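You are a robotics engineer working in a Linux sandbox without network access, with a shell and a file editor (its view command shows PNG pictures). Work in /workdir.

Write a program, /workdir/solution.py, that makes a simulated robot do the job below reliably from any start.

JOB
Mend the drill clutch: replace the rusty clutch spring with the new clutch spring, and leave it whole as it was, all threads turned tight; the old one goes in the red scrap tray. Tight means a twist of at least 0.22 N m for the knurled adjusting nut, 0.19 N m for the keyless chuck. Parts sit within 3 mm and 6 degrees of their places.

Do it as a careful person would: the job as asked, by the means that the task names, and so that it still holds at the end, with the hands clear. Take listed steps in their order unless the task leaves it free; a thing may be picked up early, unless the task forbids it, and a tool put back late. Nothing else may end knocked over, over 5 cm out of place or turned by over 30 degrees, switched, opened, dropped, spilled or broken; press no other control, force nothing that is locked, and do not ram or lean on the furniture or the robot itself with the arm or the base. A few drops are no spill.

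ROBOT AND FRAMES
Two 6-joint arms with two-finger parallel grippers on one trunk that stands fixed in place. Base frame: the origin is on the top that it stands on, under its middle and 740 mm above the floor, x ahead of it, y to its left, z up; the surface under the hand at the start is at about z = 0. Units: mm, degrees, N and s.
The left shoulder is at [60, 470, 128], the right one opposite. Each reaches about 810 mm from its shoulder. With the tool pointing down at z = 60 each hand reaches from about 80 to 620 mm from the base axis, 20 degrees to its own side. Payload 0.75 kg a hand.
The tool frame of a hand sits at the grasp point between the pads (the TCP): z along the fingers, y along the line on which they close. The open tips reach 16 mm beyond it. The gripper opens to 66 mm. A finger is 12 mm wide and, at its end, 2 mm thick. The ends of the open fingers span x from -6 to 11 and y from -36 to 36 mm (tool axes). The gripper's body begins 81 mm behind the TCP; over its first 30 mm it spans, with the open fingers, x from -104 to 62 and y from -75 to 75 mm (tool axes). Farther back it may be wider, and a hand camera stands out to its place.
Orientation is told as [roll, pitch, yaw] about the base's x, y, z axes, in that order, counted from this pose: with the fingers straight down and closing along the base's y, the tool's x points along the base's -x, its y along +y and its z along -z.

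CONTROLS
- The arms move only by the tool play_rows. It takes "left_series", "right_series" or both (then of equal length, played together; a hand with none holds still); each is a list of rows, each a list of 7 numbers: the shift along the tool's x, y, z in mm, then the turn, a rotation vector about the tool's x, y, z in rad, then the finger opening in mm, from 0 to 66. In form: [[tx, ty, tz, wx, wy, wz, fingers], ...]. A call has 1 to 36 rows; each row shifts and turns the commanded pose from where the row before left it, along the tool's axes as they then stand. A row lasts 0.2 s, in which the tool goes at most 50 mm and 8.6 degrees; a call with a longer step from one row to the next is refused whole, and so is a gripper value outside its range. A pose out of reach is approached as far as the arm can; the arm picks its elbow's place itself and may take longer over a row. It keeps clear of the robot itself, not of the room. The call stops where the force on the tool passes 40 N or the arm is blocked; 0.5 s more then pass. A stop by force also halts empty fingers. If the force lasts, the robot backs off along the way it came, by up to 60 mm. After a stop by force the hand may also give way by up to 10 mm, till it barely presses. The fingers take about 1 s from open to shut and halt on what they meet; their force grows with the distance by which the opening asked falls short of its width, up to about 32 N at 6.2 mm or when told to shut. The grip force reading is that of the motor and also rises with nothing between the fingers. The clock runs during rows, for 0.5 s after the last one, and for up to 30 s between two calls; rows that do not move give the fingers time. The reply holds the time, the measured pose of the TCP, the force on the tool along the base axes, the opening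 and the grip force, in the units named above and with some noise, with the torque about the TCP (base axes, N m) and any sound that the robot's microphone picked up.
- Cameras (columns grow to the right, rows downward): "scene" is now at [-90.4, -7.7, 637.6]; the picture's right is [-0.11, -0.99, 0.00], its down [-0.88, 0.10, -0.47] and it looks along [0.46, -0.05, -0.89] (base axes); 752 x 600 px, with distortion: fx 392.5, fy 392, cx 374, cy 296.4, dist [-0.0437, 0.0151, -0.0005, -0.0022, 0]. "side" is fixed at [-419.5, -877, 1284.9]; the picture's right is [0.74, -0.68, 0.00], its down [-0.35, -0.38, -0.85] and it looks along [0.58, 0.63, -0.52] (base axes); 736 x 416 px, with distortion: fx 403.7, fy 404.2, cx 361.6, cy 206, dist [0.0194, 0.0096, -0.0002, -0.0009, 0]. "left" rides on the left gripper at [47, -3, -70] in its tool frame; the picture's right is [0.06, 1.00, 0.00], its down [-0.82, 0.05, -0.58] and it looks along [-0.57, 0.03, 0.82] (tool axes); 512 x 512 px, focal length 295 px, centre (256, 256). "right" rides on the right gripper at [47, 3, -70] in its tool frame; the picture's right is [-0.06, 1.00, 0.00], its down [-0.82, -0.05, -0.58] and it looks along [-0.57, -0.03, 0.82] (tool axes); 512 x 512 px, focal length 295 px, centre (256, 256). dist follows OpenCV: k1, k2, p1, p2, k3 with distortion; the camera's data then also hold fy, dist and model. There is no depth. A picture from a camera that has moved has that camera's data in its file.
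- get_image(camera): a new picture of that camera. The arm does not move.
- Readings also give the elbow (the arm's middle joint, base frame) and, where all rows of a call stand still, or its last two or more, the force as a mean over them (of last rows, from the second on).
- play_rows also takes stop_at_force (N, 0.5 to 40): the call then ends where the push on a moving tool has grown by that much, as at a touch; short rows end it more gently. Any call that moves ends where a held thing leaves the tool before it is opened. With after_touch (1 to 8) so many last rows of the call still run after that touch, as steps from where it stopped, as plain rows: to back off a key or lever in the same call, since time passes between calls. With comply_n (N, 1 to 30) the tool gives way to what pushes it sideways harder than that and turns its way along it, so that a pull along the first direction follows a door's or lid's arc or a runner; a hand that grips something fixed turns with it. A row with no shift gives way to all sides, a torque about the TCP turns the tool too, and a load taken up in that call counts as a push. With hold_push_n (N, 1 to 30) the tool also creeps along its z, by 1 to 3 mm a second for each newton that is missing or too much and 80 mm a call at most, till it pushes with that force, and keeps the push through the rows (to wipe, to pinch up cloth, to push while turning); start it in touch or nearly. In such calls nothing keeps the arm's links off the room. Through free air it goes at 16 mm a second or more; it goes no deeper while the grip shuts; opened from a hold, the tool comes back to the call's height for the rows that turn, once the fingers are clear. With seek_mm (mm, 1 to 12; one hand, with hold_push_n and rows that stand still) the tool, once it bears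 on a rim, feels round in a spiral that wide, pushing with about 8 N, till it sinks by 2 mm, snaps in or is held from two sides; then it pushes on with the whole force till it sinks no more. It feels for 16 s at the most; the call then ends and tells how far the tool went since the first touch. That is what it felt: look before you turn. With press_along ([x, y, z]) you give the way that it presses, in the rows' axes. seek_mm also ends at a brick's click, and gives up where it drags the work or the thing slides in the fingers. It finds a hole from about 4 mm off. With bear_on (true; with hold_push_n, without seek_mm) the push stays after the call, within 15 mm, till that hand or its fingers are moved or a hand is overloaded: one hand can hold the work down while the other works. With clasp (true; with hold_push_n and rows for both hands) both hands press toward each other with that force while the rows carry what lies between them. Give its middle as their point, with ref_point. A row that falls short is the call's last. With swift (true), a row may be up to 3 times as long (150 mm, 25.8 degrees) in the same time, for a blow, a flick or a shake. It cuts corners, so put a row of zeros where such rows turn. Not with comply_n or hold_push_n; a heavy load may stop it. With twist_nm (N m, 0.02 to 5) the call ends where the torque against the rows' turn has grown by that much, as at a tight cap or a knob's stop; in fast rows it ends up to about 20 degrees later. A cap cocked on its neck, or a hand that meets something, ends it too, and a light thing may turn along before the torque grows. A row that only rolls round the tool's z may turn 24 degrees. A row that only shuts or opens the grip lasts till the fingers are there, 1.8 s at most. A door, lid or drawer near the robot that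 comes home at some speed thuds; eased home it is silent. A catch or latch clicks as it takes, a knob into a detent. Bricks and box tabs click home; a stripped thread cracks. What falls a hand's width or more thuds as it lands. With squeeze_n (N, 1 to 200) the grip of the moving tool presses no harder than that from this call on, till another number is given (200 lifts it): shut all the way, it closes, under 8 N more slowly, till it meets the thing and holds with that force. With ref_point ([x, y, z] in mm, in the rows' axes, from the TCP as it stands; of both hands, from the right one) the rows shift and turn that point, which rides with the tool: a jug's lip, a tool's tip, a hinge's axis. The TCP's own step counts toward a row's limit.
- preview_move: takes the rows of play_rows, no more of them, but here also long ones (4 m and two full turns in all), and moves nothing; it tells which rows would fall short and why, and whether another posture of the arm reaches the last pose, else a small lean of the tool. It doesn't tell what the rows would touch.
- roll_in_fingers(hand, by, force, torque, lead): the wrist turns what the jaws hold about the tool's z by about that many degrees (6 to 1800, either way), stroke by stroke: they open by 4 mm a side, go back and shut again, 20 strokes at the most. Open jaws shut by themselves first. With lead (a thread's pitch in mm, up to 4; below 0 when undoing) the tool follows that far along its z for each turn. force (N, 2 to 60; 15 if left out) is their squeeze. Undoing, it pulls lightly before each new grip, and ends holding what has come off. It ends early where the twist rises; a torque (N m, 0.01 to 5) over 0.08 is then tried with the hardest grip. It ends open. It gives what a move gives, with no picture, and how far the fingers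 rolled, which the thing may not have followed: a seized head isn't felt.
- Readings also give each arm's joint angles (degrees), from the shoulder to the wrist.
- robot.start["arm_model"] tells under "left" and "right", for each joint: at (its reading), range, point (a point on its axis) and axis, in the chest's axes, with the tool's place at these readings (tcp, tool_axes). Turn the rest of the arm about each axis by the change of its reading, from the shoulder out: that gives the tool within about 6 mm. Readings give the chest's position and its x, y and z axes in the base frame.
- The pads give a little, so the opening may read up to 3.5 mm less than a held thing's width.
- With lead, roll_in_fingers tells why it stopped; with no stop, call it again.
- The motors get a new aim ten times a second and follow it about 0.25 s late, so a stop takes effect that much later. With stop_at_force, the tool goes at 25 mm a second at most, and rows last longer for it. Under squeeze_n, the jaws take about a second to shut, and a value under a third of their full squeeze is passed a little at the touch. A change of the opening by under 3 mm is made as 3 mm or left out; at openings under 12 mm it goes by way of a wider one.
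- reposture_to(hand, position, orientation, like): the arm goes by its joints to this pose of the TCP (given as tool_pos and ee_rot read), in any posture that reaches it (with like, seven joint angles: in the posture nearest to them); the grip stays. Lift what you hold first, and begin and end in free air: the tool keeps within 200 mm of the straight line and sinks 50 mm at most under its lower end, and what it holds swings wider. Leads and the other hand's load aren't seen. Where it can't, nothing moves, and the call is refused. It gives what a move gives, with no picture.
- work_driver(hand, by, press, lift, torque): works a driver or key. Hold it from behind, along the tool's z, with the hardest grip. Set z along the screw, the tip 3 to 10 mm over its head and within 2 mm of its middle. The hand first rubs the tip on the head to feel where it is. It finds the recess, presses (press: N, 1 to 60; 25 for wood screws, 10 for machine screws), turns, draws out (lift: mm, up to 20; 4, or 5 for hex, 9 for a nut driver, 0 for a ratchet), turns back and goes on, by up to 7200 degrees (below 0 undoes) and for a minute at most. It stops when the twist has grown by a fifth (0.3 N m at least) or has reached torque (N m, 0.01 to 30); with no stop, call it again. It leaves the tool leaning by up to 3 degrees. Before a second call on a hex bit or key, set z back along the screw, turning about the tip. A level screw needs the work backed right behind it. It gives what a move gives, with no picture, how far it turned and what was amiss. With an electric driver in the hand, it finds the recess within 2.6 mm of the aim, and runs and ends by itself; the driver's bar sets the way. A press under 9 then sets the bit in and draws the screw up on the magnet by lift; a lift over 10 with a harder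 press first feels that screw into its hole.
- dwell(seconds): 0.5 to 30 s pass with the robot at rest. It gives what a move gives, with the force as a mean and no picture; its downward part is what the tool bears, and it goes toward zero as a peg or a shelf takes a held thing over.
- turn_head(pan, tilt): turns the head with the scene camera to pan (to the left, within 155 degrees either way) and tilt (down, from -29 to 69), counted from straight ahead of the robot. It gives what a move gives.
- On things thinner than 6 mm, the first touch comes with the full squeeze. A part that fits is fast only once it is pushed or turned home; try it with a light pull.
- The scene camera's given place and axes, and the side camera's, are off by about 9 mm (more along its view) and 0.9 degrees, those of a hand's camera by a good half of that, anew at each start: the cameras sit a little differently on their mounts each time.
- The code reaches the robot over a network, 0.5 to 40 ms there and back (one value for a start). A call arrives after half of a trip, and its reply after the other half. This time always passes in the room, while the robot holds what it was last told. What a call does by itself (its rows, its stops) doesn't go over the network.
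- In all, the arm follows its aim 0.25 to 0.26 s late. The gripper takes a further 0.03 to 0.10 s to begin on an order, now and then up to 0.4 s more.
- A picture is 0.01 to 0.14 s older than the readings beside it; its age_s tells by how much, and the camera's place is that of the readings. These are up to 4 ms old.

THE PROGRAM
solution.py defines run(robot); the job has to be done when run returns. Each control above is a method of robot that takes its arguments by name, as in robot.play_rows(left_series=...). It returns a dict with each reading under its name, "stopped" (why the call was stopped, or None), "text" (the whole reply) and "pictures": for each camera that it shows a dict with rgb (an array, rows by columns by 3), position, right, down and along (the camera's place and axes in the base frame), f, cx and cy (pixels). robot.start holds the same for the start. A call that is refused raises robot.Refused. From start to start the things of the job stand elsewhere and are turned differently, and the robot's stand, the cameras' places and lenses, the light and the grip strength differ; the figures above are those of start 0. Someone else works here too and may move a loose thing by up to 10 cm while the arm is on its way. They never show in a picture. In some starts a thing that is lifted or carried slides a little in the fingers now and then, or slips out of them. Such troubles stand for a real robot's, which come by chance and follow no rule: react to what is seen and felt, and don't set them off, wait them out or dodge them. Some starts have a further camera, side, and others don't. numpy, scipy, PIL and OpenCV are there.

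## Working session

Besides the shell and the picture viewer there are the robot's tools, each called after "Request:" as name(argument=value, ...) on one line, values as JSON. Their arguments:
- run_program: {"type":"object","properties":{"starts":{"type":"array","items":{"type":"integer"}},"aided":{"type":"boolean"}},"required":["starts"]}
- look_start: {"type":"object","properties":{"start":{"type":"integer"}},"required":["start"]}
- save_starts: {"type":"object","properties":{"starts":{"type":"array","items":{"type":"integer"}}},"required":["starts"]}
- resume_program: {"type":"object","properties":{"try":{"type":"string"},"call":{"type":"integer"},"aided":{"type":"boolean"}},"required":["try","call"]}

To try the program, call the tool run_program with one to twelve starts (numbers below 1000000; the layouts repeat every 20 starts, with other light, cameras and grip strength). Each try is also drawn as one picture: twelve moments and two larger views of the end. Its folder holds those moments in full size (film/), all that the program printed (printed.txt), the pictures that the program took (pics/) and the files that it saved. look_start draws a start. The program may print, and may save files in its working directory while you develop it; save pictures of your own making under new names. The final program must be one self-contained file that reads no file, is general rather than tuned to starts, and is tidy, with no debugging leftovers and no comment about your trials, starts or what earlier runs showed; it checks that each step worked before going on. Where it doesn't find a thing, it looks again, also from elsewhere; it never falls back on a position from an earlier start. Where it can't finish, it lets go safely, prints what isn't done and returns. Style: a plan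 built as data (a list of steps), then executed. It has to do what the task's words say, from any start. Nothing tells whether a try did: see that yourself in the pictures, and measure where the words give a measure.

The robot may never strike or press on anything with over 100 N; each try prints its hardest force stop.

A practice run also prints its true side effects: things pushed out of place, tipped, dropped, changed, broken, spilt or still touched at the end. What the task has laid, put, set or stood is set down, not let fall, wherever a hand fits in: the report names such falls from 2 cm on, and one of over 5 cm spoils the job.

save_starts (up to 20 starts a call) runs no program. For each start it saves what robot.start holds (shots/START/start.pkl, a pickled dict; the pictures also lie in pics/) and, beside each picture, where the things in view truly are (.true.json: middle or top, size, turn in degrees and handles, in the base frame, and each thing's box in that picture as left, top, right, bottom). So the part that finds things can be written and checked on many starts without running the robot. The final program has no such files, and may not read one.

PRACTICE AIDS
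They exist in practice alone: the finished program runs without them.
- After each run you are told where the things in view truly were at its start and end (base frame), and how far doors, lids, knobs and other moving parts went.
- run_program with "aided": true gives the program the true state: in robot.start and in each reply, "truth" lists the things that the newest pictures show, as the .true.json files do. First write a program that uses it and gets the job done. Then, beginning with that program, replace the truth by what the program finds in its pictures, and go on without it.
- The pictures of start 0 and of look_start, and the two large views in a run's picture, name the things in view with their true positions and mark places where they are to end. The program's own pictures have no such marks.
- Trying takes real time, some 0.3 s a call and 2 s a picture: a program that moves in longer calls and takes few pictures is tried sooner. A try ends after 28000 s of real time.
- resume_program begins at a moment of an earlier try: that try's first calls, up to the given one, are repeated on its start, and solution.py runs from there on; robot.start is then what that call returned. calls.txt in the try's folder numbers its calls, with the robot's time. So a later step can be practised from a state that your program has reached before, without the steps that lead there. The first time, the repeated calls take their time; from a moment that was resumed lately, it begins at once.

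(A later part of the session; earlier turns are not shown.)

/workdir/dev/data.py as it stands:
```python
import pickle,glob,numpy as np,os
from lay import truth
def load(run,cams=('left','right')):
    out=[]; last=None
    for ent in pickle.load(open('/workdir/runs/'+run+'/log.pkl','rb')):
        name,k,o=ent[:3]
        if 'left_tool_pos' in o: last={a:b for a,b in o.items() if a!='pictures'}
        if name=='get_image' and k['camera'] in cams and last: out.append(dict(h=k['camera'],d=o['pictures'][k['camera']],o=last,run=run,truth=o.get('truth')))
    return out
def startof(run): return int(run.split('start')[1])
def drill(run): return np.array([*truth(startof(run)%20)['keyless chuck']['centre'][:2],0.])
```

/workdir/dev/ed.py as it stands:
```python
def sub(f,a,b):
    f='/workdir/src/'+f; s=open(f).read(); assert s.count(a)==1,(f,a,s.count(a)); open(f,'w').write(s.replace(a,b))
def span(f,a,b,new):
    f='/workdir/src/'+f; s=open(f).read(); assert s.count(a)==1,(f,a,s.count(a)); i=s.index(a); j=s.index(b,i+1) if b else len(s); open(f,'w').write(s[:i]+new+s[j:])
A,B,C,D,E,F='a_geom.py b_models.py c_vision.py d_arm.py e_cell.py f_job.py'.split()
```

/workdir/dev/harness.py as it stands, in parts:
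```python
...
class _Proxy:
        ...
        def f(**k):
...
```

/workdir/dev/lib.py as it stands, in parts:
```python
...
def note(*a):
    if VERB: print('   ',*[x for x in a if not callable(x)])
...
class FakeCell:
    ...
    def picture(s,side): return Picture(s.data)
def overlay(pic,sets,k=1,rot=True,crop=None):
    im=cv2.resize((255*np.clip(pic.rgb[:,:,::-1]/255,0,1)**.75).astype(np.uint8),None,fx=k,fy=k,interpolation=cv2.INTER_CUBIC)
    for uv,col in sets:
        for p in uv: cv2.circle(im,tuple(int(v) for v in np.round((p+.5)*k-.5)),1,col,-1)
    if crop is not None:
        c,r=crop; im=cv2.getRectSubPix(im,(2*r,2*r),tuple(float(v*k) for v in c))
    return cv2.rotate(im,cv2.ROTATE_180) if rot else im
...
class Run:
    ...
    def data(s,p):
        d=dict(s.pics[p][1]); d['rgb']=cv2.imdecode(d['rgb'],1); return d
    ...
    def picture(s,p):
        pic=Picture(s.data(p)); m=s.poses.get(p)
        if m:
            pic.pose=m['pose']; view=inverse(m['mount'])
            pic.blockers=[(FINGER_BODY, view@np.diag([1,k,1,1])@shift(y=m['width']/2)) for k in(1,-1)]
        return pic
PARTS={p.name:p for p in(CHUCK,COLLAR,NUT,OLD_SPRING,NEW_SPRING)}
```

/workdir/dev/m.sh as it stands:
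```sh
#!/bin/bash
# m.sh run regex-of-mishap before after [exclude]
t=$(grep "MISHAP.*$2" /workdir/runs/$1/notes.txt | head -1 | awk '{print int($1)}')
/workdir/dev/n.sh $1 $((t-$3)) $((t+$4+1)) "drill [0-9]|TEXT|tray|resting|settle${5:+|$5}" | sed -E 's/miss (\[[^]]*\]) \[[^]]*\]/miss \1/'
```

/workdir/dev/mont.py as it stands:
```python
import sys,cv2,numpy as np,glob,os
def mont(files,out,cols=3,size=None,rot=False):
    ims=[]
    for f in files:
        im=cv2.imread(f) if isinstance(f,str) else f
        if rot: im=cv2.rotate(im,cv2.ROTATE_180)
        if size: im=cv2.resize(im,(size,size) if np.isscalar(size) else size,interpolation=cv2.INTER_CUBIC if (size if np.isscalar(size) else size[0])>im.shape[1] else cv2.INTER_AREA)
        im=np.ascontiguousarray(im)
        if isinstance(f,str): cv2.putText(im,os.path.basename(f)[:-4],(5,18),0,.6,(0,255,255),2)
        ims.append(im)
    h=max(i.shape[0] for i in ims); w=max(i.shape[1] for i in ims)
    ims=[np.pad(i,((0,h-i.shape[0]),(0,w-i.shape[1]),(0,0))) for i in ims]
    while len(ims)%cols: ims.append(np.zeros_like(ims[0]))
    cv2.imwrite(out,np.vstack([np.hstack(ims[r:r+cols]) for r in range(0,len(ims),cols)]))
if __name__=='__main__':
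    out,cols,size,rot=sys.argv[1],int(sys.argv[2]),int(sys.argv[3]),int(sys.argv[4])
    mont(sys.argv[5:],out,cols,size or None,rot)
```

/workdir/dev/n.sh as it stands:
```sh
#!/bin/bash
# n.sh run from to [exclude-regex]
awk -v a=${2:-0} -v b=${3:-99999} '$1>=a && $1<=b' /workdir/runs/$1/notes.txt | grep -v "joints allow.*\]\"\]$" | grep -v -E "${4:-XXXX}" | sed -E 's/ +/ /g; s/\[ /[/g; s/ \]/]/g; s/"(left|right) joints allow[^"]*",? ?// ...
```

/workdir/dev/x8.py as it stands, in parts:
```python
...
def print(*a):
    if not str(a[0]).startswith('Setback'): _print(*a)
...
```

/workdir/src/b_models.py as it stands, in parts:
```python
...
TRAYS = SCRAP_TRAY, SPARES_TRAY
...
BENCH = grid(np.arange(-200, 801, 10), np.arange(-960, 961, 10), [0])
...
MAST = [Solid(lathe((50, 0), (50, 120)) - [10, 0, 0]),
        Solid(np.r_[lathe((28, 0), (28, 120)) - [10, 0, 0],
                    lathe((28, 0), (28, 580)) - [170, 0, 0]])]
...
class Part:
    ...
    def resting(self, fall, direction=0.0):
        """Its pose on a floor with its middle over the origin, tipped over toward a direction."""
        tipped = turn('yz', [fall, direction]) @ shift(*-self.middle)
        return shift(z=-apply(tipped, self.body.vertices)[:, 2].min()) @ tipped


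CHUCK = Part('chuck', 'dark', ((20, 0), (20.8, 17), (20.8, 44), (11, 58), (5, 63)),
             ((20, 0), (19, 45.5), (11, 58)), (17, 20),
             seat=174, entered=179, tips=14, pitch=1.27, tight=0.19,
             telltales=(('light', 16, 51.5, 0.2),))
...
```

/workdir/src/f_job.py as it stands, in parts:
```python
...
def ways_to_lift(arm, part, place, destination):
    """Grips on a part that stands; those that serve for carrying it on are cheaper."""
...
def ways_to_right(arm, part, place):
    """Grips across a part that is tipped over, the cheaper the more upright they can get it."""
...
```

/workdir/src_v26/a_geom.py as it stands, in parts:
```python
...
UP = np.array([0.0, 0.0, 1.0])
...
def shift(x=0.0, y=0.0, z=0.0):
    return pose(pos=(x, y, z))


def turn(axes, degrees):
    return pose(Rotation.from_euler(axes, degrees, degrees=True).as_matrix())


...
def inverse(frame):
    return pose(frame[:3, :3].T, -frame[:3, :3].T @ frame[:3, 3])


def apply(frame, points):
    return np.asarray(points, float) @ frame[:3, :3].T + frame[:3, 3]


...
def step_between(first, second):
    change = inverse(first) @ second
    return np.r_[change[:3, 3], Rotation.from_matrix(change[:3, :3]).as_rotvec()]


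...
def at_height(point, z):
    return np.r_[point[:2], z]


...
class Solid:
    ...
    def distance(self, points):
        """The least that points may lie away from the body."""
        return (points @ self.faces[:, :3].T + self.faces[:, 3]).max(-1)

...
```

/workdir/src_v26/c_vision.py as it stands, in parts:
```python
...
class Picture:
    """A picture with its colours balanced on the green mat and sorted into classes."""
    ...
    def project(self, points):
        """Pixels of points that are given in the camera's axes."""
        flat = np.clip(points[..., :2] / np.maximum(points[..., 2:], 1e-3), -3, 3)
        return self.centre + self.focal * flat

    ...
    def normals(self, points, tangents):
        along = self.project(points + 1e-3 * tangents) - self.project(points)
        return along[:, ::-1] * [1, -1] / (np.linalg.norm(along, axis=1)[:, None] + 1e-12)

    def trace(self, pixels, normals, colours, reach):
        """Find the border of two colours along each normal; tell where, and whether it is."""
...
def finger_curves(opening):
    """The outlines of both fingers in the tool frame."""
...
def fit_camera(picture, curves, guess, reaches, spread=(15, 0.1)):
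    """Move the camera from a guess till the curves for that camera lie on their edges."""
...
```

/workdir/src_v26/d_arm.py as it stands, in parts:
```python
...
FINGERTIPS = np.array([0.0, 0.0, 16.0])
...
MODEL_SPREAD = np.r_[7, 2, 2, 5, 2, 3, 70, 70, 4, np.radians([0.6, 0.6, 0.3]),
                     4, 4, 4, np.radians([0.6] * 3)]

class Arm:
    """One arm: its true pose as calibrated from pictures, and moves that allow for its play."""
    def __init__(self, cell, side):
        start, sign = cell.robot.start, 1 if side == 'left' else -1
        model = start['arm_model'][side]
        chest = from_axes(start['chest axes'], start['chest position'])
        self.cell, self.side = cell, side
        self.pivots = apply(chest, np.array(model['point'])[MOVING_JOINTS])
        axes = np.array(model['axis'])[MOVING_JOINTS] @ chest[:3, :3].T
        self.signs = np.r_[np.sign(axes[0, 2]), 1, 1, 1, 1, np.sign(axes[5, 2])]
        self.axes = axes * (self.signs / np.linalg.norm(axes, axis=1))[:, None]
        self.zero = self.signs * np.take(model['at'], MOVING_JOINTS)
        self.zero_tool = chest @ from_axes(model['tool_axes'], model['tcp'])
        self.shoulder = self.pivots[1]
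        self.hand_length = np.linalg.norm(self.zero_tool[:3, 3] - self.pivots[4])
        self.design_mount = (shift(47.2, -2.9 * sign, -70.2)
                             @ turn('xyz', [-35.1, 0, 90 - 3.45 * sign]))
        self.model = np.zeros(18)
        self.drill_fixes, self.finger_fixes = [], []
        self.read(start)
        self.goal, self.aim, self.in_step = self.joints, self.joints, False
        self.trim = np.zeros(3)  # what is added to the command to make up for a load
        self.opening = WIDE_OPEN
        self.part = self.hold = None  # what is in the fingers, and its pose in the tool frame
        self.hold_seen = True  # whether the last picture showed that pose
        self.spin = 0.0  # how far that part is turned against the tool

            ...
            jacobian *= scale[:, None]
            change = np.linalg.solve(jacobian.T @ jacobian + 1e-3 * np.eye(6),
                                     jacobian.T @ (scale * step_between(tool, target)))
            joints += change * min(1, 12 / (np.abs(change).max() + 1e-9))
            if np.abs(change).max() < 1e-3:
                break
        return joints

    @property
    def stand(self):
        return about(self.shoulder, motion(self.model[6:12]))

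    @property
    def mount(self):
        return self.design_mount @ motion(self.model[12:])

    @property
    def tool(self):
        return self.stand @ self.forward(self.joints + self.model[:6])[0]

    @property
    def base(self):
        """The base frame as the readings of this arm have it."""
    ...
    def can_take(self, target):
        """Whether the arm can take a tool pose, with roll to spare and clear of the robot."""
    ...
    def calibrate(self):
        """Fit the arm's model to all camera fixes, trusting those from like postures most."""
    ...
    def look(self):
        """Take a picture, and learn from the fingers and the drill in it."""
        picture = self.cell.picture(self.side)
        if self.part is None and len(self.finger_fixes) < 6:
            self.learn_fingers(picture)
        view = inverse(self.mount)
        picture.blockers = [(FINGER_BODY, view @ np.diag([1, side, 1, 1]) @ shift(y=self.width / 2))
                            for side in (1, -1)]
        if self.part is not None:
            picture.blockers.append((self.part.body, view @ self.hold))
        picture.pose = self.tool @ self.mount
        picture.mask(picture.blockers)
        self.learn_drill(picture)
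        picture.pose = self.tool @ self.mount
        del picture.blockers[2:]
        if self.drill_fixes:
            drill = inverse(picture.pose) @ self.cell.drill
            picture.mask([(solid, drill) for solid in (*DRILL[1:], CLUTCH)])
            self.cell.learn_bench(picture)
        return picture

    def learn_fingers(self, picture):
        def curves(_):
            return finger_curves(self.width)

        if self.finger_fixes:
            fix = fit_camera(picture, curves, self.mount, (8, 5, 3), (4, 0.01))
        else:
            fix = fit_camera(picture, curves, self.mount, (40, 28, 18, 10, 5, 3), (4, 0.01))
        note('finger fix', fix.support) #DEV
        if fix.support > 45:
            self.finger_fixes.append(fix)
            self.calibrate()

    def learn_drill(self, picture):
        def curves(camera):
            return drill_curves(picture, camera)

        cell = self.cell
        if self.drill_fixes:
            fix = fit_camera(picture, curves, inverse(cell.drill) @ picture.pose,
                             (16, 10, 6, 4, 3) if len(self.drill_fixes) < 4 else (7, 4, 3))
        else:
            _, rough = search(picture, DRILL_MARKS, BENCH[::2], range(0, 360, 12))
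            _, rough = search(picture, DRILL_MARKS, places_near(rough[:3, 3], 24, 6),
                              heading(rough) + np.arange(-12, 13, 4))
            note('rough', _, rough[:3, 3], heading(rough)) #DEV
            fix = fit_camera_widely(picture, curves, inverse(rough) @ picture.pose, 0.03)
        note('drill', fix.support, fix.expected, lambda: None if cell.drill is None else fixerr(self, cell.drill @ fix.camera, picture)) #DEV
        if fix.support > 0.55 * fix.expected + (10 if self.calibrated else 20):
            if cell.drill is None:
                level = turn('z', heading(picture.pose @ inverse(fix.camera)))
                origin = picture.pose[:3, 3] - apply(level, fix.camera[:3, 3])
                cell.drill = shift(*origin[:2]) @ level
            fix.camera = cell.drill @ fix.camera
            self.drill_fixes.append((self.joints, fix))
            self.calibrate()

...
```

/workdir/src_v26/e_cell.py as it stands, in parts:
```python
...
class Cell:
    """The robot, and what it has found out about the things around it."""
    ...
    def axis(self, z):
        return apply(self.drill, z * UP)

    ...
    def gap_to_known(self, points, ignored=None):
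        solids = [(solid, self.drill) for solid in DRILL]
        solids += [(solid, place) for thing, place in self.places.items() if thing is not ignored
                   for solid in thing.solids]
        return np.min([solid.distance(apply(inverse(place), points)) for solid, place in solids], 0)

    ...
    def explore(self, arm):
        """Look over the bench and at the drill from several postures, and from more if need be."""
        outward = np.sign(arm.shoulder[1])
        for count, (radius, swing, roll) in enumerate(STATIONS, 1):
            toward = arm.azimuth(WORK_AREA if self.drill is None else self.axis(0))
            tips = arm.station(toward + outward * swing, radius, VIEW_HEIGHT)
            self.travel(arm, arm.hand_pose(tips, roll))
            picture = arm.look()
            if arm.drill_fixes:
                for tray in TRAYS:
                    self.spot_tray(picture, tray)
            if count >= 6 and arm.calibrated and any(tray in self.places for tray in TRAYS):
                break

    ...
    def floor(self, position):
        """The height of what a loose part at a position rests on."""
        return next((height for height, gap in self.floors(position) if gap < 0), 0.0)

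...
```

```bash
cd /workdir; W=150 dev/n.sh 052_start1029 0 110 "TEXT|settle|tray|roll|fingers " | sed -E 's/miss (\[[^]]*\]) \[[^]]*\]/miss \1/' | cut -c1-110 | head -50; cd dev; cat > an64.py <<'E'
from lib import *
R=Run(sys.argv[1]); ims=[]
for p in map(int,sys.argv[2:]):
    pic=R.picture(p); m=R.poses[p]
    P=np.vstack([c[0] for c in finger_curves(m['width'])])
    ims.append(np.ascontiguousarray(overlay(pic,[(pic.project(apply(inverse(m['mount']),P)),(255,0,255))],rot=False)))
    a=Arm(FakeCell(R.start),m['side']); s=step_between(a.design_mount,m['mount']); print(p,m['side'],s[:3],np.degrees(s[3:]))
mont(ims,'/workdir/pics/a.png',3)
E
python3 an64.py 052_start1029 0 6 7 11 26 33
```

```text
 3.3 c2 p-1 move right 10 [302.9 -469.1 311.1] miss [-0.1 1.2 1.1]
 6.8 c4 p-1 move left 11 [142.6 262.7 290.9] miss [-1. -0.3 0.9]
 6.8 c5 p0 finger fix 45
 6.8 c5 p0 rough 0.77 [165.5 -78. 0.] -8.00
 6.8 c5 p0 drill 88 89
 10.7 c6 p0 move left 6 [11.1 271.3 288.2] miss [1. -0.6 -1.8]
 10.7 c7 p1 finger fix 46
 10.7 c7 p1 drill 12 12 err [1.1 -1.3 0.8] 0.52deg
 14.5 c8 p1 move left 14 [122.2 136.1 289.5] miss [-0.1 -0.1 -0.5]
 14.5 c9 p2 finger fix 39
 14.5 c9 p2 drill 73 77 err [-3.2 -0.4 2.8] 0.22deg
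 17.6 c10 p2 move left 10 [134.6 64.6 290.5] miss [0.7 -0. 0.5]
 17.6 c11 p3 finger fix 38
 17.6 c11 p3 drill 103 103 err [-2.3 -2.6 -1.9] 0.15deg
 20.7 c12 p3 move left 10 [210.9 319.9 289.8] miss [-2.1 1.4 -0.2]
 20.7 c13 p4 finger fix 47
 20.7 c13 p4 drill 12 14 err [0.7 0.1 0.6] 0.43deg
 23.6 c14 p4 move left 9 [267.9 425.1 289.3] miss [-0.8 -1.7 -0.7]
 23.6 c15 p5 finger fix 34
 23.6 c15 p5 drill 0 0 err [0. 0. 0.] 0.00deg
 25.4 c16 p5 move left 4 [311.4 463.9 310.8] miss [-0.8 -0.2 0.8]
 28.4 c17 p5 move right 12 [122.8 -258.4 291.3] miss [0.1 -2.1 1.3]
 28.4 c18 p6 finger fix 59
 28.4 c18 p6 rough 0.77 [186. -132. 0.] 4.00
 28.4 c18 p6 drill 89 99 err [-28.3 -1.4 -8.] 2.73deg
 31.5 c19 p6 move right 4 [15.1 -280.7 289.] miss [2.5 -1.4 -1.]
 31.5 c20 p7 finger fix 28
 31.5 c20 p7 drill 69 76 err [0.4 1.4 -2.8] 0.72deg
 33.7 c21 p7 move right 7 [140.4 -173.9 292.2] miss [0.1 -2. 2.2]
 33.7 c22 p8 finger fix 41
 33.7 c22 p8 drill 123 128 err [1.7 2.5 -1.] 0.70deg
 36.6 c23 p8 move right 10 [168.4 -107.1 290.5] miss [-0.2 -0.6 0.5]
 36.6 c24 p9 finger fix 60
 36.6 c24 p9 drill 116 136 err [3. -5.9 0.7] 0.54deg
 39.5 c25 p9 move right 10 [188. -369.4 290.5] miss [-0.3 0.5 0.5]
 39.5 c26 p10 finger fix 53
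 39.5 c26 p10 drill 74 75 err [-3.3 -4.2 -6.9] 0.87deg
 42.1 c27 p10 move right 9 [221.9 -485.8 289.5] miss [-0.1 0.3 -0.5]
 42.1 c28 p11 finger fix 59
 42.1 c28 p11 drill 13 14 err [1.4 1.3 0.4] 0.32deg
 42.1 c28 p11 ===== unscrew the chuck
 47.2 c30 p11 move right 16 [164.4 -111.7 251.3] miss [-0.7 -0.1 0.3]
 47.2 c31 p12 finger fix 42
 47.2 c31 p12 drill 125 126 err [-0. 1.5 -0.2] 0.20deg
 50.0 c33 p12 move right 7 [165. -111.8 188.3] miss [-0.1 -0.2 0.3]
 50.0 c34 p13 finger fix 28
 50.0 c34 p13 drill 135 135 err [0.4 0.8 0.] 0.10deg
 50.0 c34 p13 match chuck 0.60 [164.8 -112.5 174.] [164.7 -112.7 173.4]
 108.8 c62 p13 move right 1 [165.3 -109.8 192.7] miss [-0.5 -0.1 -0.3]
 108.8 c63 p14 finger fix 29
0 left [-0.02  0.6  -0.81] [ 0.02 -0.02 -0.01]
6 right [3.05 3.57 0.71] [ 0.68 -0.83  0.8 ]
7 right [3.03 3.59 0.71] [ 0.69 -0.81  0.79]
11 right [2.38 2.92 2.54] [ 0.64 -0.85  0.7 ]
26 right [1.79 2.65 3.57] [ 0.39 -0.85  0.68]
33 right [1.79 2.65 3.57] [ 0.39 -0.85  0.68]
```

View /workdir/pics/a.png

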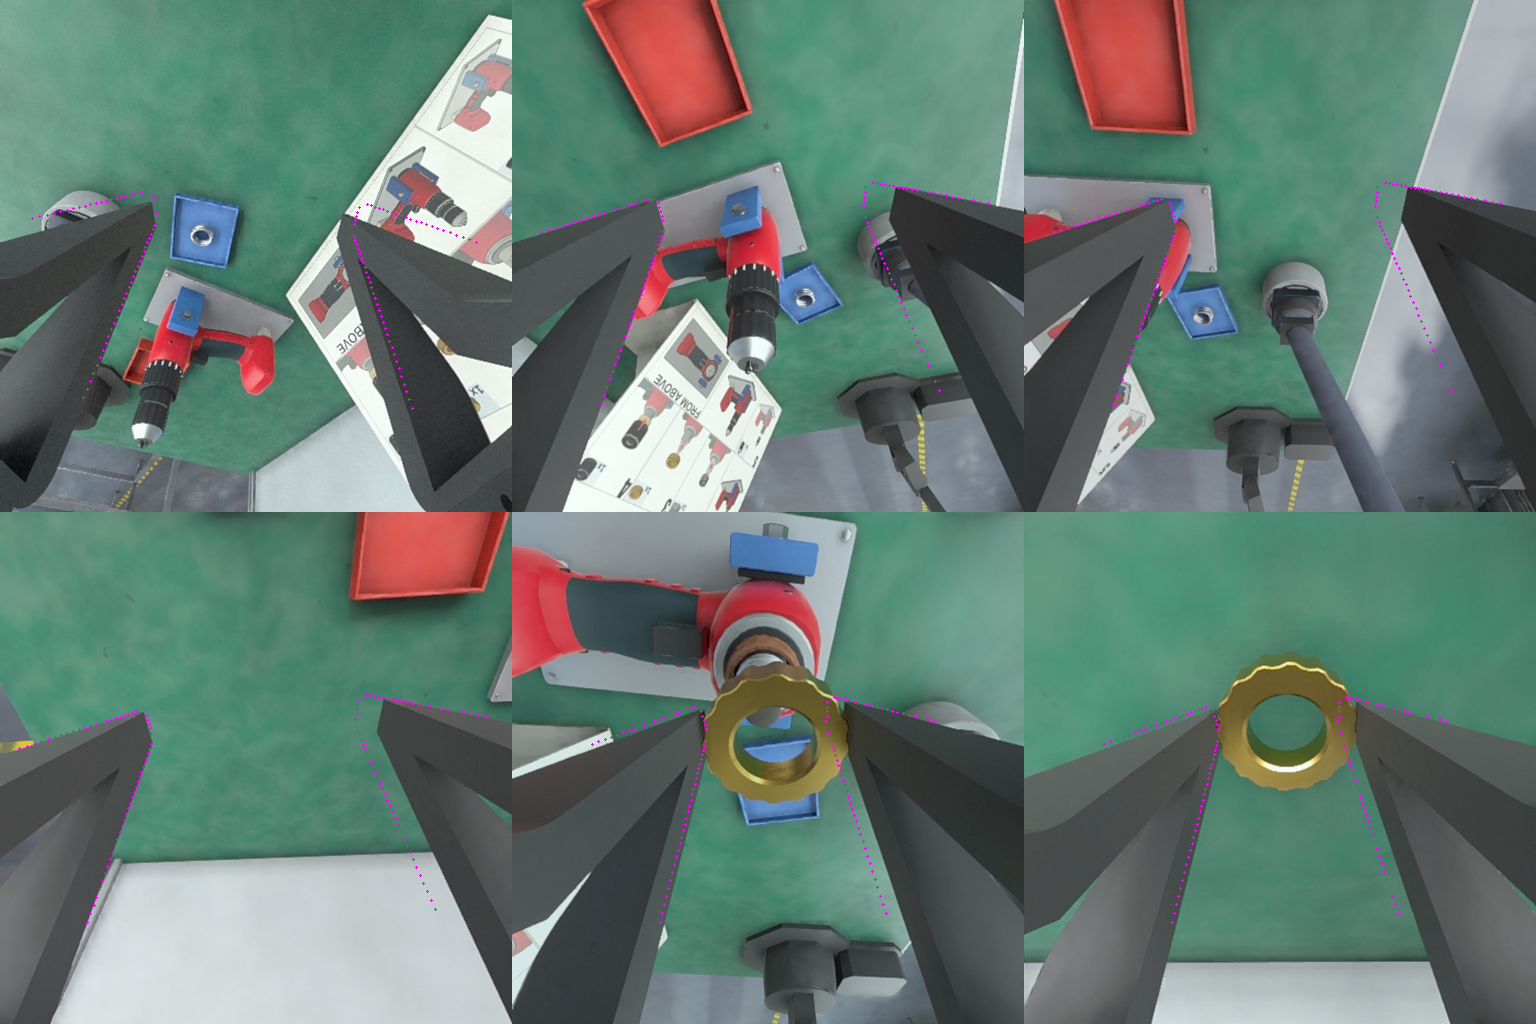

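```bash
cd /workdir/dev; cat > an65.py <<'E'
from lib import *
import glob,pickle
from multiprocessing import Pool
def both(pic,cam,width):
    out=[]
    for pts,tan,col in finger_curves(width):
        loc=apply(inverse(cam),pts); n=pic.normals(loc,tan@cam[:3,:3]); px=pic.project(loc); f,g=pic.trace(px,n,col,3)
        out.append(int((g&(np.abs(((px-f)*n).sum(1))<1)).sum()))
    return out
def job(name):
    R=Run(name); res=[]
    for side in 'left','right':
        a=Arm(FakeCell(R.start),side); ps=[p for p,m in R.poses.items() if m['side']==side and m['part'] is None][:6]
        last=[m for p,m in R.poses.items() if m['side']==side][-1]['mount']; rows=[]
        for p in ps:
            pic=Picture(R.data(p)); w=R.poses[p]['width']; cur=lambda _: finger_curves(w)
            fx=[fit_camera(pic,cur,a.design_mount@shift(*g),(40,28,18,10,5,3),(4,0.01)) for g in ((0,0,0),(0,0,7),(0,0,-7),(6,0,0),(-6,0,0),(0,6,0),(0,-6,0))]
            b=max(fx,key=lambda f:f.support); rows.append((p,[f.support for f in fx],step_between(a.design_mount,b.camera),both(pic,b.camera,w)))
        res.append((name,side,step_between(a.design_mount,last),rows))
    return res
if __name__=='__main__':
    names=[f.split('/')[-2] for k in ('043','048','051','052') for f in sorted(glob.glob('/workdir/runs/%s_*/log.pkl'%k))]
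    with Pool(2) as P: out=sum(P.map(job,names),[])
    pickle.dump(out,open('ff.pkl','wb'))
E
time python3 an65.py; python3 - <<'E'
import pickle,numpy as np
np.set_printoptions(precision=1,suppress=True,linewidth=200)
out=pickle.load(open('/workdir/dev/ff.pkl','rb')); k=np.r_[1,1,1,57.3,57.3,57.3]
print(len(out),'std of final mounts',(np.array([o[2] for o in out])*k).std(0),'max',np.abs(np.array([o[2] for o in out])*k).max(0))
best=[max(max(r[1]) for r in o[3]) for o in out]; print('best support pct',np.percentile(best,[0,5,25,50,100]))
for name,side,last,rows in out:
    b=max(rows,key=lambda r:max(r[1])); d=(b[2]-last)*k
    if np.abs(d[:3]).max()>1.8 or max(b[1])<75 or '1029' in name:
        print(name,side,'final',last*k,'best',b[2]*k,[(r[1][0],max(r[1])) for r in rows])
E
```

```text
84 std of final mounts [3.5 3.  6.3 0.3 0.4 0.3] max [ 8.4  6.6 15.   0.8  1.   0.7]
best support pct [ 47.   63.8  84.   92.  108. ]
043_start43 left final [-5.2  4.4 -2.1  0.7  0.2  0.1] best [-5.1  4.5 -2.2  0.7  0.2  0.1] [(72, 72), (57, 57), (65, 65), (64, 64), (73, 74), (52, 52)]
043_start46 left final [ 2.2 -1.9  1.1  0.1  0.3  0.1] best [ 2.3 -1.8  1.4  0.3  0.2  0. ] [(46, 47), (56, 56), (47, 47), (67, 68), (45, 45), (36, 37)]
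043_start51 left final [-5.2 -1.1  4.4 -0.   0.3  0.1] best [-5.  -1.2  4.  -0.3  0.3  0.2] [(69, 69), (53, 53), (72, 72), (69, 69), (41, 41), (34, 37)]
048_start1003 left final [ 0.9 -0.4  3.1 -0.1  0.5 -0.5] best [ 0.9 -0.4  3.1 -0.1  0.6 -0.5] [(63, 63), (46, 47), (71, 71), (56, 56), (68, 69), (54, 54)]
048_start1005 left final [-1.2 -0.3 15.   0.3  0.2  0.1] best [-1.4 -0.5 15.   0.2  0.4  0.2] [(67, 67), (38, 38), (66, 68), (53, 55), (40, 40), (29, 29)]
048_start1006 left final [ 4.4  3.4 10.   0.  -0.1  0.3] best [ 5.   3.5 10.3  0.2 -0.4  0.2] [(41, 42), (44, 49), (6, 30), (62, 63), (43, 44), (38, 41)]
048_start1009 left final [-4.4 -3.  -0.9 -0.5  0.2  0.2] best [-4.3 -2.7 -1.  -0.3  0.1  0.2] [(40, 41), (52, 52), (39, 40), (59, 59), (49, 50), (16, 27)]
051_start1023 left final [ 0.8 -0.3  7.3  0.4 -0.   0.1] best [ 0.5 -0.3  7.4  0.4  0.1  0.2] [(60, 60), (46, 46), (69, 69), (57, 57), (69, 69), (51, 51)]
052_start1026 left final [ 0.6  0.8 -4.6  0.3  0.3  0.2] best [ 0.4  1.1 -4.5  0.5  0.4  0.2] [(58, 60), (62, 62), (39, 39), (58, 58), (47, 48), (40, 40)]
052_start1029 left final [ 2.4 -1.2 -9.2  0.1  0.4 -0.3] best [  3.3  -1.2 -10.2  -0.1   0.1  -0.2] [(45, 47), (46, 47), (38, 40), (38, 38), (47, 47), (28, 35)]
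052_start1029 right final [ 2.1  2.6  3.5  0.4 -1.   0.6] best [-1.3 -0.4 11.8  0.4 -0.5 -0.3] [(59, 66), (30, 35), (40, 41), (85, 85), (53, 54), (81, 81)]
052_start1031 left final [ 7.5 -4.7 14.9 -0.2  0.2 -0.2] best [ 7.2 -4.7 15.  -0.2  0.5 -0.1] [(60, 60), (39, 40), (62, 62), (52, 56), (16, 18), (16, 21)]
real	0m36.140s
user	1m1.566s
sys	0m1.199s
```

```bash
cd /workdir/dev; cat > e73.py <<'E'
from ed import *
span(D,'''    def learn_fingers(self, picture):''','''    def learn_drill(''','''    def learn_fingers(self, picture):
        """Find the camera's mount anew, as the one that the fingers fit best in all pictures."""
        def fit(view, opening, guess, reaches):
            return fit_camera(view, lambda _: finger_curves(opening), guess, reaches, (4, 0.01))

        self.finger_views.append((picture, self.width))
        guesses = [fit(picture, self.width, self.design_mount @ shift(z=z),
                       (40, 28, 18, 10, 5, 3)).camera for z in (-10, 0, 10)]
        fixes = max(([fit(*view, guess, (5, 3)) for view in self.finger_views]
                     for guess in (self.mount, *guesses)),
                    key=lambda rival: sum(fix.support for fix in rival))
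        note('finger fix', [fix.support for fix in fixes]) #DEV
        self.finger_fixes = [fix for fix in fixes if fix.support > 35]
        self.calibrate()

''')
sub(D,'''        if self.part is None and len(self.finger_fixes) < 6:''','''        if self.part is None and len(self.finger_views) < (8 if self.knows_fingers else 20):''')
sub(D,'''        self.drill_fixes, self.finger_fixes = [], []''','''        self.drill_fixes, self.finger_fixes, self.finger_views = [], [], []''')
sub(D,'''    @property
    def point(self):''','''    @property
    def knows_fingers(self):
        """Whether a picture has shown more than the outline of one finger."""
        return any(fix.support > 68 for fix in self.finger_fixes)

    @property
    def point(self):''')
sub(D,'''                     4, 4, 4, np.radians([0.6] * 3)]''','''                     4, 4, 7, np.radians([0.6] * 3)]''')
sub(E,'''            if count >= 6 and arm.calibrated and any(tray in self.places for tray in TRAYS):
''','''            if count >= 6 and arm.calibrated and arm.knows_fingers and self.places:
''')
E
python3 e73.py; cat > an66.py <<'E'
from lib import *
import glob,pickle
from multiprocessing import Pool
def job(name):
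    R=Run(name); res=[]
    for side in 'left','right':
        a=Arm(FakeCell(R.start),side); ps=[p for p,m in R.poses.items() if m['side']==side and m['part'] is None][:8]
        last=[m for p,m in R.poses.items() if m['side']==side][-1]['mount']; t=time.process_time(); hist=[]
        for p in ps:
            a.width=R.poses[p]['width']; a.learn_fingers(Picture(R.data(p))); hist.append(a.mount)
        tip=lambda M: apply(inverse(M),FINGERTIPS)
        res.append((name,side,[np.linalg.norm(tip(M)-tip(last)) for M in hist],[f.support for f in a.finger_fixes],time.process_time()-t))
    return res
if __name__=='__main__':
    names=[f.split('/')[-2] for k in ('043','048','051','052') for f in sorted(glob.glob('/workdir/runs/%s_*/log.pkl'%k))]
    with Pool(2) as P: out=sum(P.map(job,names),[])
    print('cpu',np.mean([o[4] for o in out]),'diff pct',np.percentile([o[2][5] for o in out],[50,90,100]))
    for o in out:
        if o[2][5]>0.7 or max(o[3])<=68: print(o[0],o[1],np.round(o[2],1),o[3])
E
python3 an66.py
```

```text
cpu 1.1351106873571435 diff pct [0.11 0.24 9.25]
048_start1009 left [14.2  0.1  0.2  0.1  0.1  0.2] [40, 52, 38, 59, 49]
052_start1029 right [9.2 9.2 9.3 9.3 9.3 9.2 9.2 9.2] [66, 41, 85, 61, 81, 66, 57]
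```

```bash
cd /workdir; W=170 dev/m.sh 052_start1030 "held thing" 6 14 "hold|spot" | cut -c1-150; cd dev; cat lay.py | head -30; cat > an67.py <<'E'
from lib import *
from multiprocessing import Pool
def make(s):
    R=Run('%s'%s); p=max(k for k,m in R.poses.items() if len(m['places'])>=7); p=min(k for k,m in R.poses.items() if len(m['places'])>=7); m=R.poses[p]
    class Rb: start=R.start
    c=Cell(Rb); import re
    tr=TR[s]; F=shift(tr[0],tr[1],0)@inverse(m['drill']); c.drill=F@m['drill']
    T={t.name:t for t in (*TRAYS,*PARTS.values())}; c.places={T[n]:F@v for n,v in m['places'].items()}
    c.bare=(BENCH[:,0]>-170)&(BENCH[:,0]<680)&(np.abs(BENCH[:,1])<650)
    return c
TR={'052_start1030':(230,50),'052_start1013':(280,0),'052_start1026':(130,-50),'052_start1025':(180,100),'052_start1028':(280,-100),'051_start1019':(180,0)}
def job(a):
    s,name,tipped=a; c=make(s); part=PARTS[name]; rng=np.random.default_rng(1); out=[]
    c.places.pop(CHUCK,None)
    while len(out)<14:
        pos=c.axis(0)+apply(turn('z',rng.uniform(0,360)),[rng.uniform(60,170),0,0]); place=shift(*at_height(pos,c.floor(pos)))@part.resting(tipped,rng.uniform(0,360))
        V=apply(place,part.body.vertices); c.places.pop(part,None)
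        if c.gap_to_known(V+0.5*UP).min()<0 or MAST[0].distance(V).min()<0: continue
        c.places[part]=place; ways=[w for arm in c.arms for w in (ways_to_right(arm,part,place) if tipped else ways_to_lift(arm,part,place,()))]
        room=c.room([w.tool for w in ways],part); ok=[r for r,w in sorted(zip(room,ways),key=lambda x:-x[0])[:60] if r>0.3 and w.arm.can_take(w.tool)]
        out.append((*(pos-c.axis(0))[:2],room.max(),max(ok,default=0)))
    return np.array(out)
if __name__=='__main__':
  with Pool(2) as P:
    for name,tipped in (('chuck',90),('adjusting nut',90),('adjusting nut',0)):
        o=np.vstack(P.map(job,[(s,name,tipped) for s in TR]))
        print(name,tipped,'room>1',(o[:,3]>1).mean().round(2),'>0.3',(o[:,3]>.3).mean().round(2),'ignoring can_take',(o[:,2]>.3).mean().round(2))
E
time python3 an67.py
```

```text
 110.4 c66 p14 roll left 31.61 31.10 [237.5 48.8 178.6] [-0.2 -0.1 0.3 0. -0.2 0.5] w 41.20 T -0.02
 111.8 c67 p14 move left 4 [237.5 48.8 191.7] miss [0.1 -0.3 0.7]
 112.5 c68 p14 move left 1 [237.7 48.5 193.4] miss [0.3 -0.7 -1.6]
 112.5 c69 p15 ===== set the chuck aside
 112.5 c69 p15 roomiest left -7.86 6.82 [60. 176.8 15.5] roll 0.00 lean 0.00 fall 0.00
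 116.0 c70 p15 move left 15 [127.1 108.2 196.1] miss [67.1 -71.8 151.1] stopped in row 5 (left hand): the held thing left the tool; the commanded pose
 116.0 c70 p15 MISHAP the left arm was stopped: stopped in row 5 (left hand): the held thing left the tool; the commanded pose is now the measured one
 117.5 c71 p15 fingers 61.60 61.40 [128.5 105.2 211.6]
 118.4 c72 p15 fingers 66.00 66.00 [128.5 105.1 211.7]
 120.8 c74 p15 move left 5 [116.5 163.9 199.3] miss [0.4 -0.2 -3.7]
 120.8 c75 p16 found chuck 1.43 [125.6 22.2 20.8] 90.00 159.00
 125.9 c76 p16 move left 8 [103.9 234.6 289.5] miss [1. 1.7 -0.5]
 125.9 c77 p17 found chuck 1.37 [124.6 23.2 20.8] 90.00 159.00
import json,glob,numpy as np,cv2
from mont import mont
def truth(s):
    T={}
    for f in glob.glob(f'/workdir/shots/{s}/pics/*.true.json'):
        j=json.load(open(f))
        for t in (j if isinstance(j,list) else j.get('things',j)):
            T.setdefault(t['name'],t)
    return T
if __name__=='__main__':
  ims=[]
  for s in range(20):
    T=truth(s)
    im=np.full((330,460,3),255,np.uint8)
    P=lambda x,y:(int(250-y*.4),int(300-x*.4))
    def box(c,sz,yaw,col):
        a=np.radians(yaw); R=np.array([[np.cos(a),-np.sin(a)],[np.sin(a),np.cos(a)]])
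        pts=[P(*(np.array(c[:2])+R@(np.array(sz[:2])/2*k))) for k in([1,1],[1,-1],[-1,-1],[-1,1])]
        cv2.polylines(im,[np.array(pts)],True,col,1)
    out=[]
    for n,t in T.items():
        c=t.get('centre') or t.get('top')
        box(c,t['size'],t['yaw'],(0,0,255) if 'scrap' in n else (255,0,0) if 'spring' in n or 'spares' in n else (0,0,0))
        out.append((n[:9],[int(v) for v in c[:2]],int(t['yaw'])))
        if 'chuck' in n: box([c[0]+75,c[1]],[260,140],0,(90,90,90))
    for y in(470,-470): cv2.circle(im,P(60,y),40,(0,0,0),1)
    cv2.circle(im,P(0,0),18,(0,0,0),1)
    cv2.putText(im,str(s),(5,20),0,.7,(0,0,0),2); cv2.rectangle(im,(0,0),(459,329),(0,0,0))
    print(s,sorted(out)); ims.append(im)
  mont(ims,'/workdir/pics/a.png',4)
chuck 90 room>1 0.67 >0.3 0.69 ignoring can_take 0.86
adjusting nut 90 room>1 0.62 >0.3 0.63 ignoring can_take 0.79
adjusting nut 0 room>1 0.51 >0.3 0.51 ignoring can_take 0.6
real	1m5.965s
user	2m4.089s
sys	0m4.142s
```

```bash
cd /workdir; ls runs/052_start1030/film | head -30; python3 - <<'E'
import cv2,glob,numpy as np
fs=sorted(glob.glob('/workdir/runs/052_start1030/film/*'))
ims=[cv2.imread(f) for f in fs]; print([i.shape for i in ims if i is not None][:3])
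E
```

```text
00_0s.png
01_21s.png
02_33s.png
03_51s.png
04_63s.png
05_79s.png
06_91s.png
07_108s.png
08_126s.png
09_163s.png
10_196s.png
11_231s.png
[(400, 640, 3), (400, 640, 3), (400, 640, 3)]
```

View /workdir/runs/052_start1030/film.png

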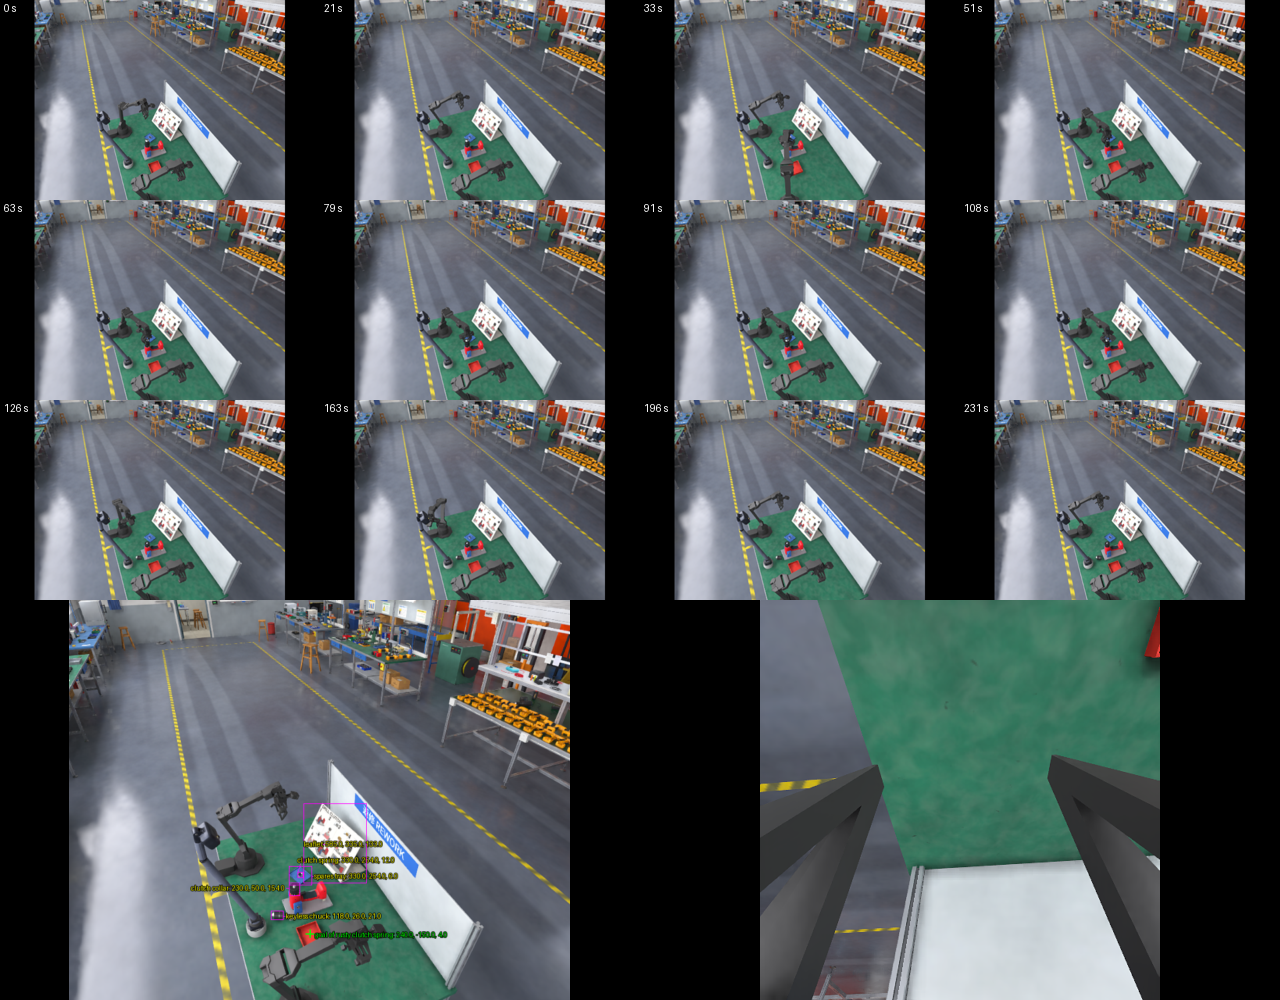

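```bash
cd /workdir && wc -l src/*.py && ls dev | tr '\n' ' ' && cat dev/build.py
```

```text
  171 src/a_geom.py
  140 src/b_models.py
  301 src/c_vision.py
  409 src/d_arm.py
  303 src/e_cell.py
  569 src/f_job.py
 1893 total
P.pkl P2.pkl an1.py an10.py an11.py an12.py an13.py an14.py an15.py an16.py an17.py an18.py an19.py an2.py an20.py an21.py an22.py an23.py an24.py an25.py an26.py an27.py an28.py an29.py an3.py an30.py an31.py an32.py an33.py an34.py an35.py an36.py an37.py an4.py an40.py an41.py an42.py an43.py an44.py an45.py an5.py an50.py an51.py an52.py an53.py an54.py an55.py an56.py an57.py an58.py an59.py an6.py an60.py an61.py an62.py an63.py an64.py an65.py an66.py an67.py an7.py an8.py an9.py ba.py base0.py base1.py build.py cache.py cal0.pkl data.py e40.py e41.py e42.py e43.py e60.py e61.py e62.py e63.py e64.py e65.py e66.py e67.py e68.py e69.py e70.py e71.py e72.py e73.py ed.py est0.pkl est1.pkl fb.py ff.pkl finger.pkl fits.pkl fits2.pkl fr.py fr_022_start0.pkl fr_022_start1.pkl fr_022_start13.pkl fr_022_start18.pkl fr_022_start6.pkl fr_022_start8.pkl harness.py held.pkl holds.pkl kin.py lay.py lib.py loose.pkl ls0.py m.sh mont.py n.sh names.py onspindle.pkl pick.py replay.py side.py t1.py t2.py v.py vis0.py vis1.py vis2.py x1.py x2.py x3.py x4.py x5.py x6.py x7.py x8.py import sys,glob
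s=''.join(open(f).read().rstrip('\n')+'\n\n\n' for f in sorted(glob.glob('/workdir/src/[a-f]_*.py'))).rstrip('\n')+'\n'
if 'final' in sys.argv: s=''.join(l for l in s.splitlines(True) if not l.rstrip().endswith('#DEV'))
else:
    s+=open('/workdir/dev/harness.py').read()
    for a in sys.argv[1:]: s+=open(a).read()
compile(s,'s','exec'); open('/workdir/solution.py','w').write(s); print(len(s.splitlines()),'lines')
```

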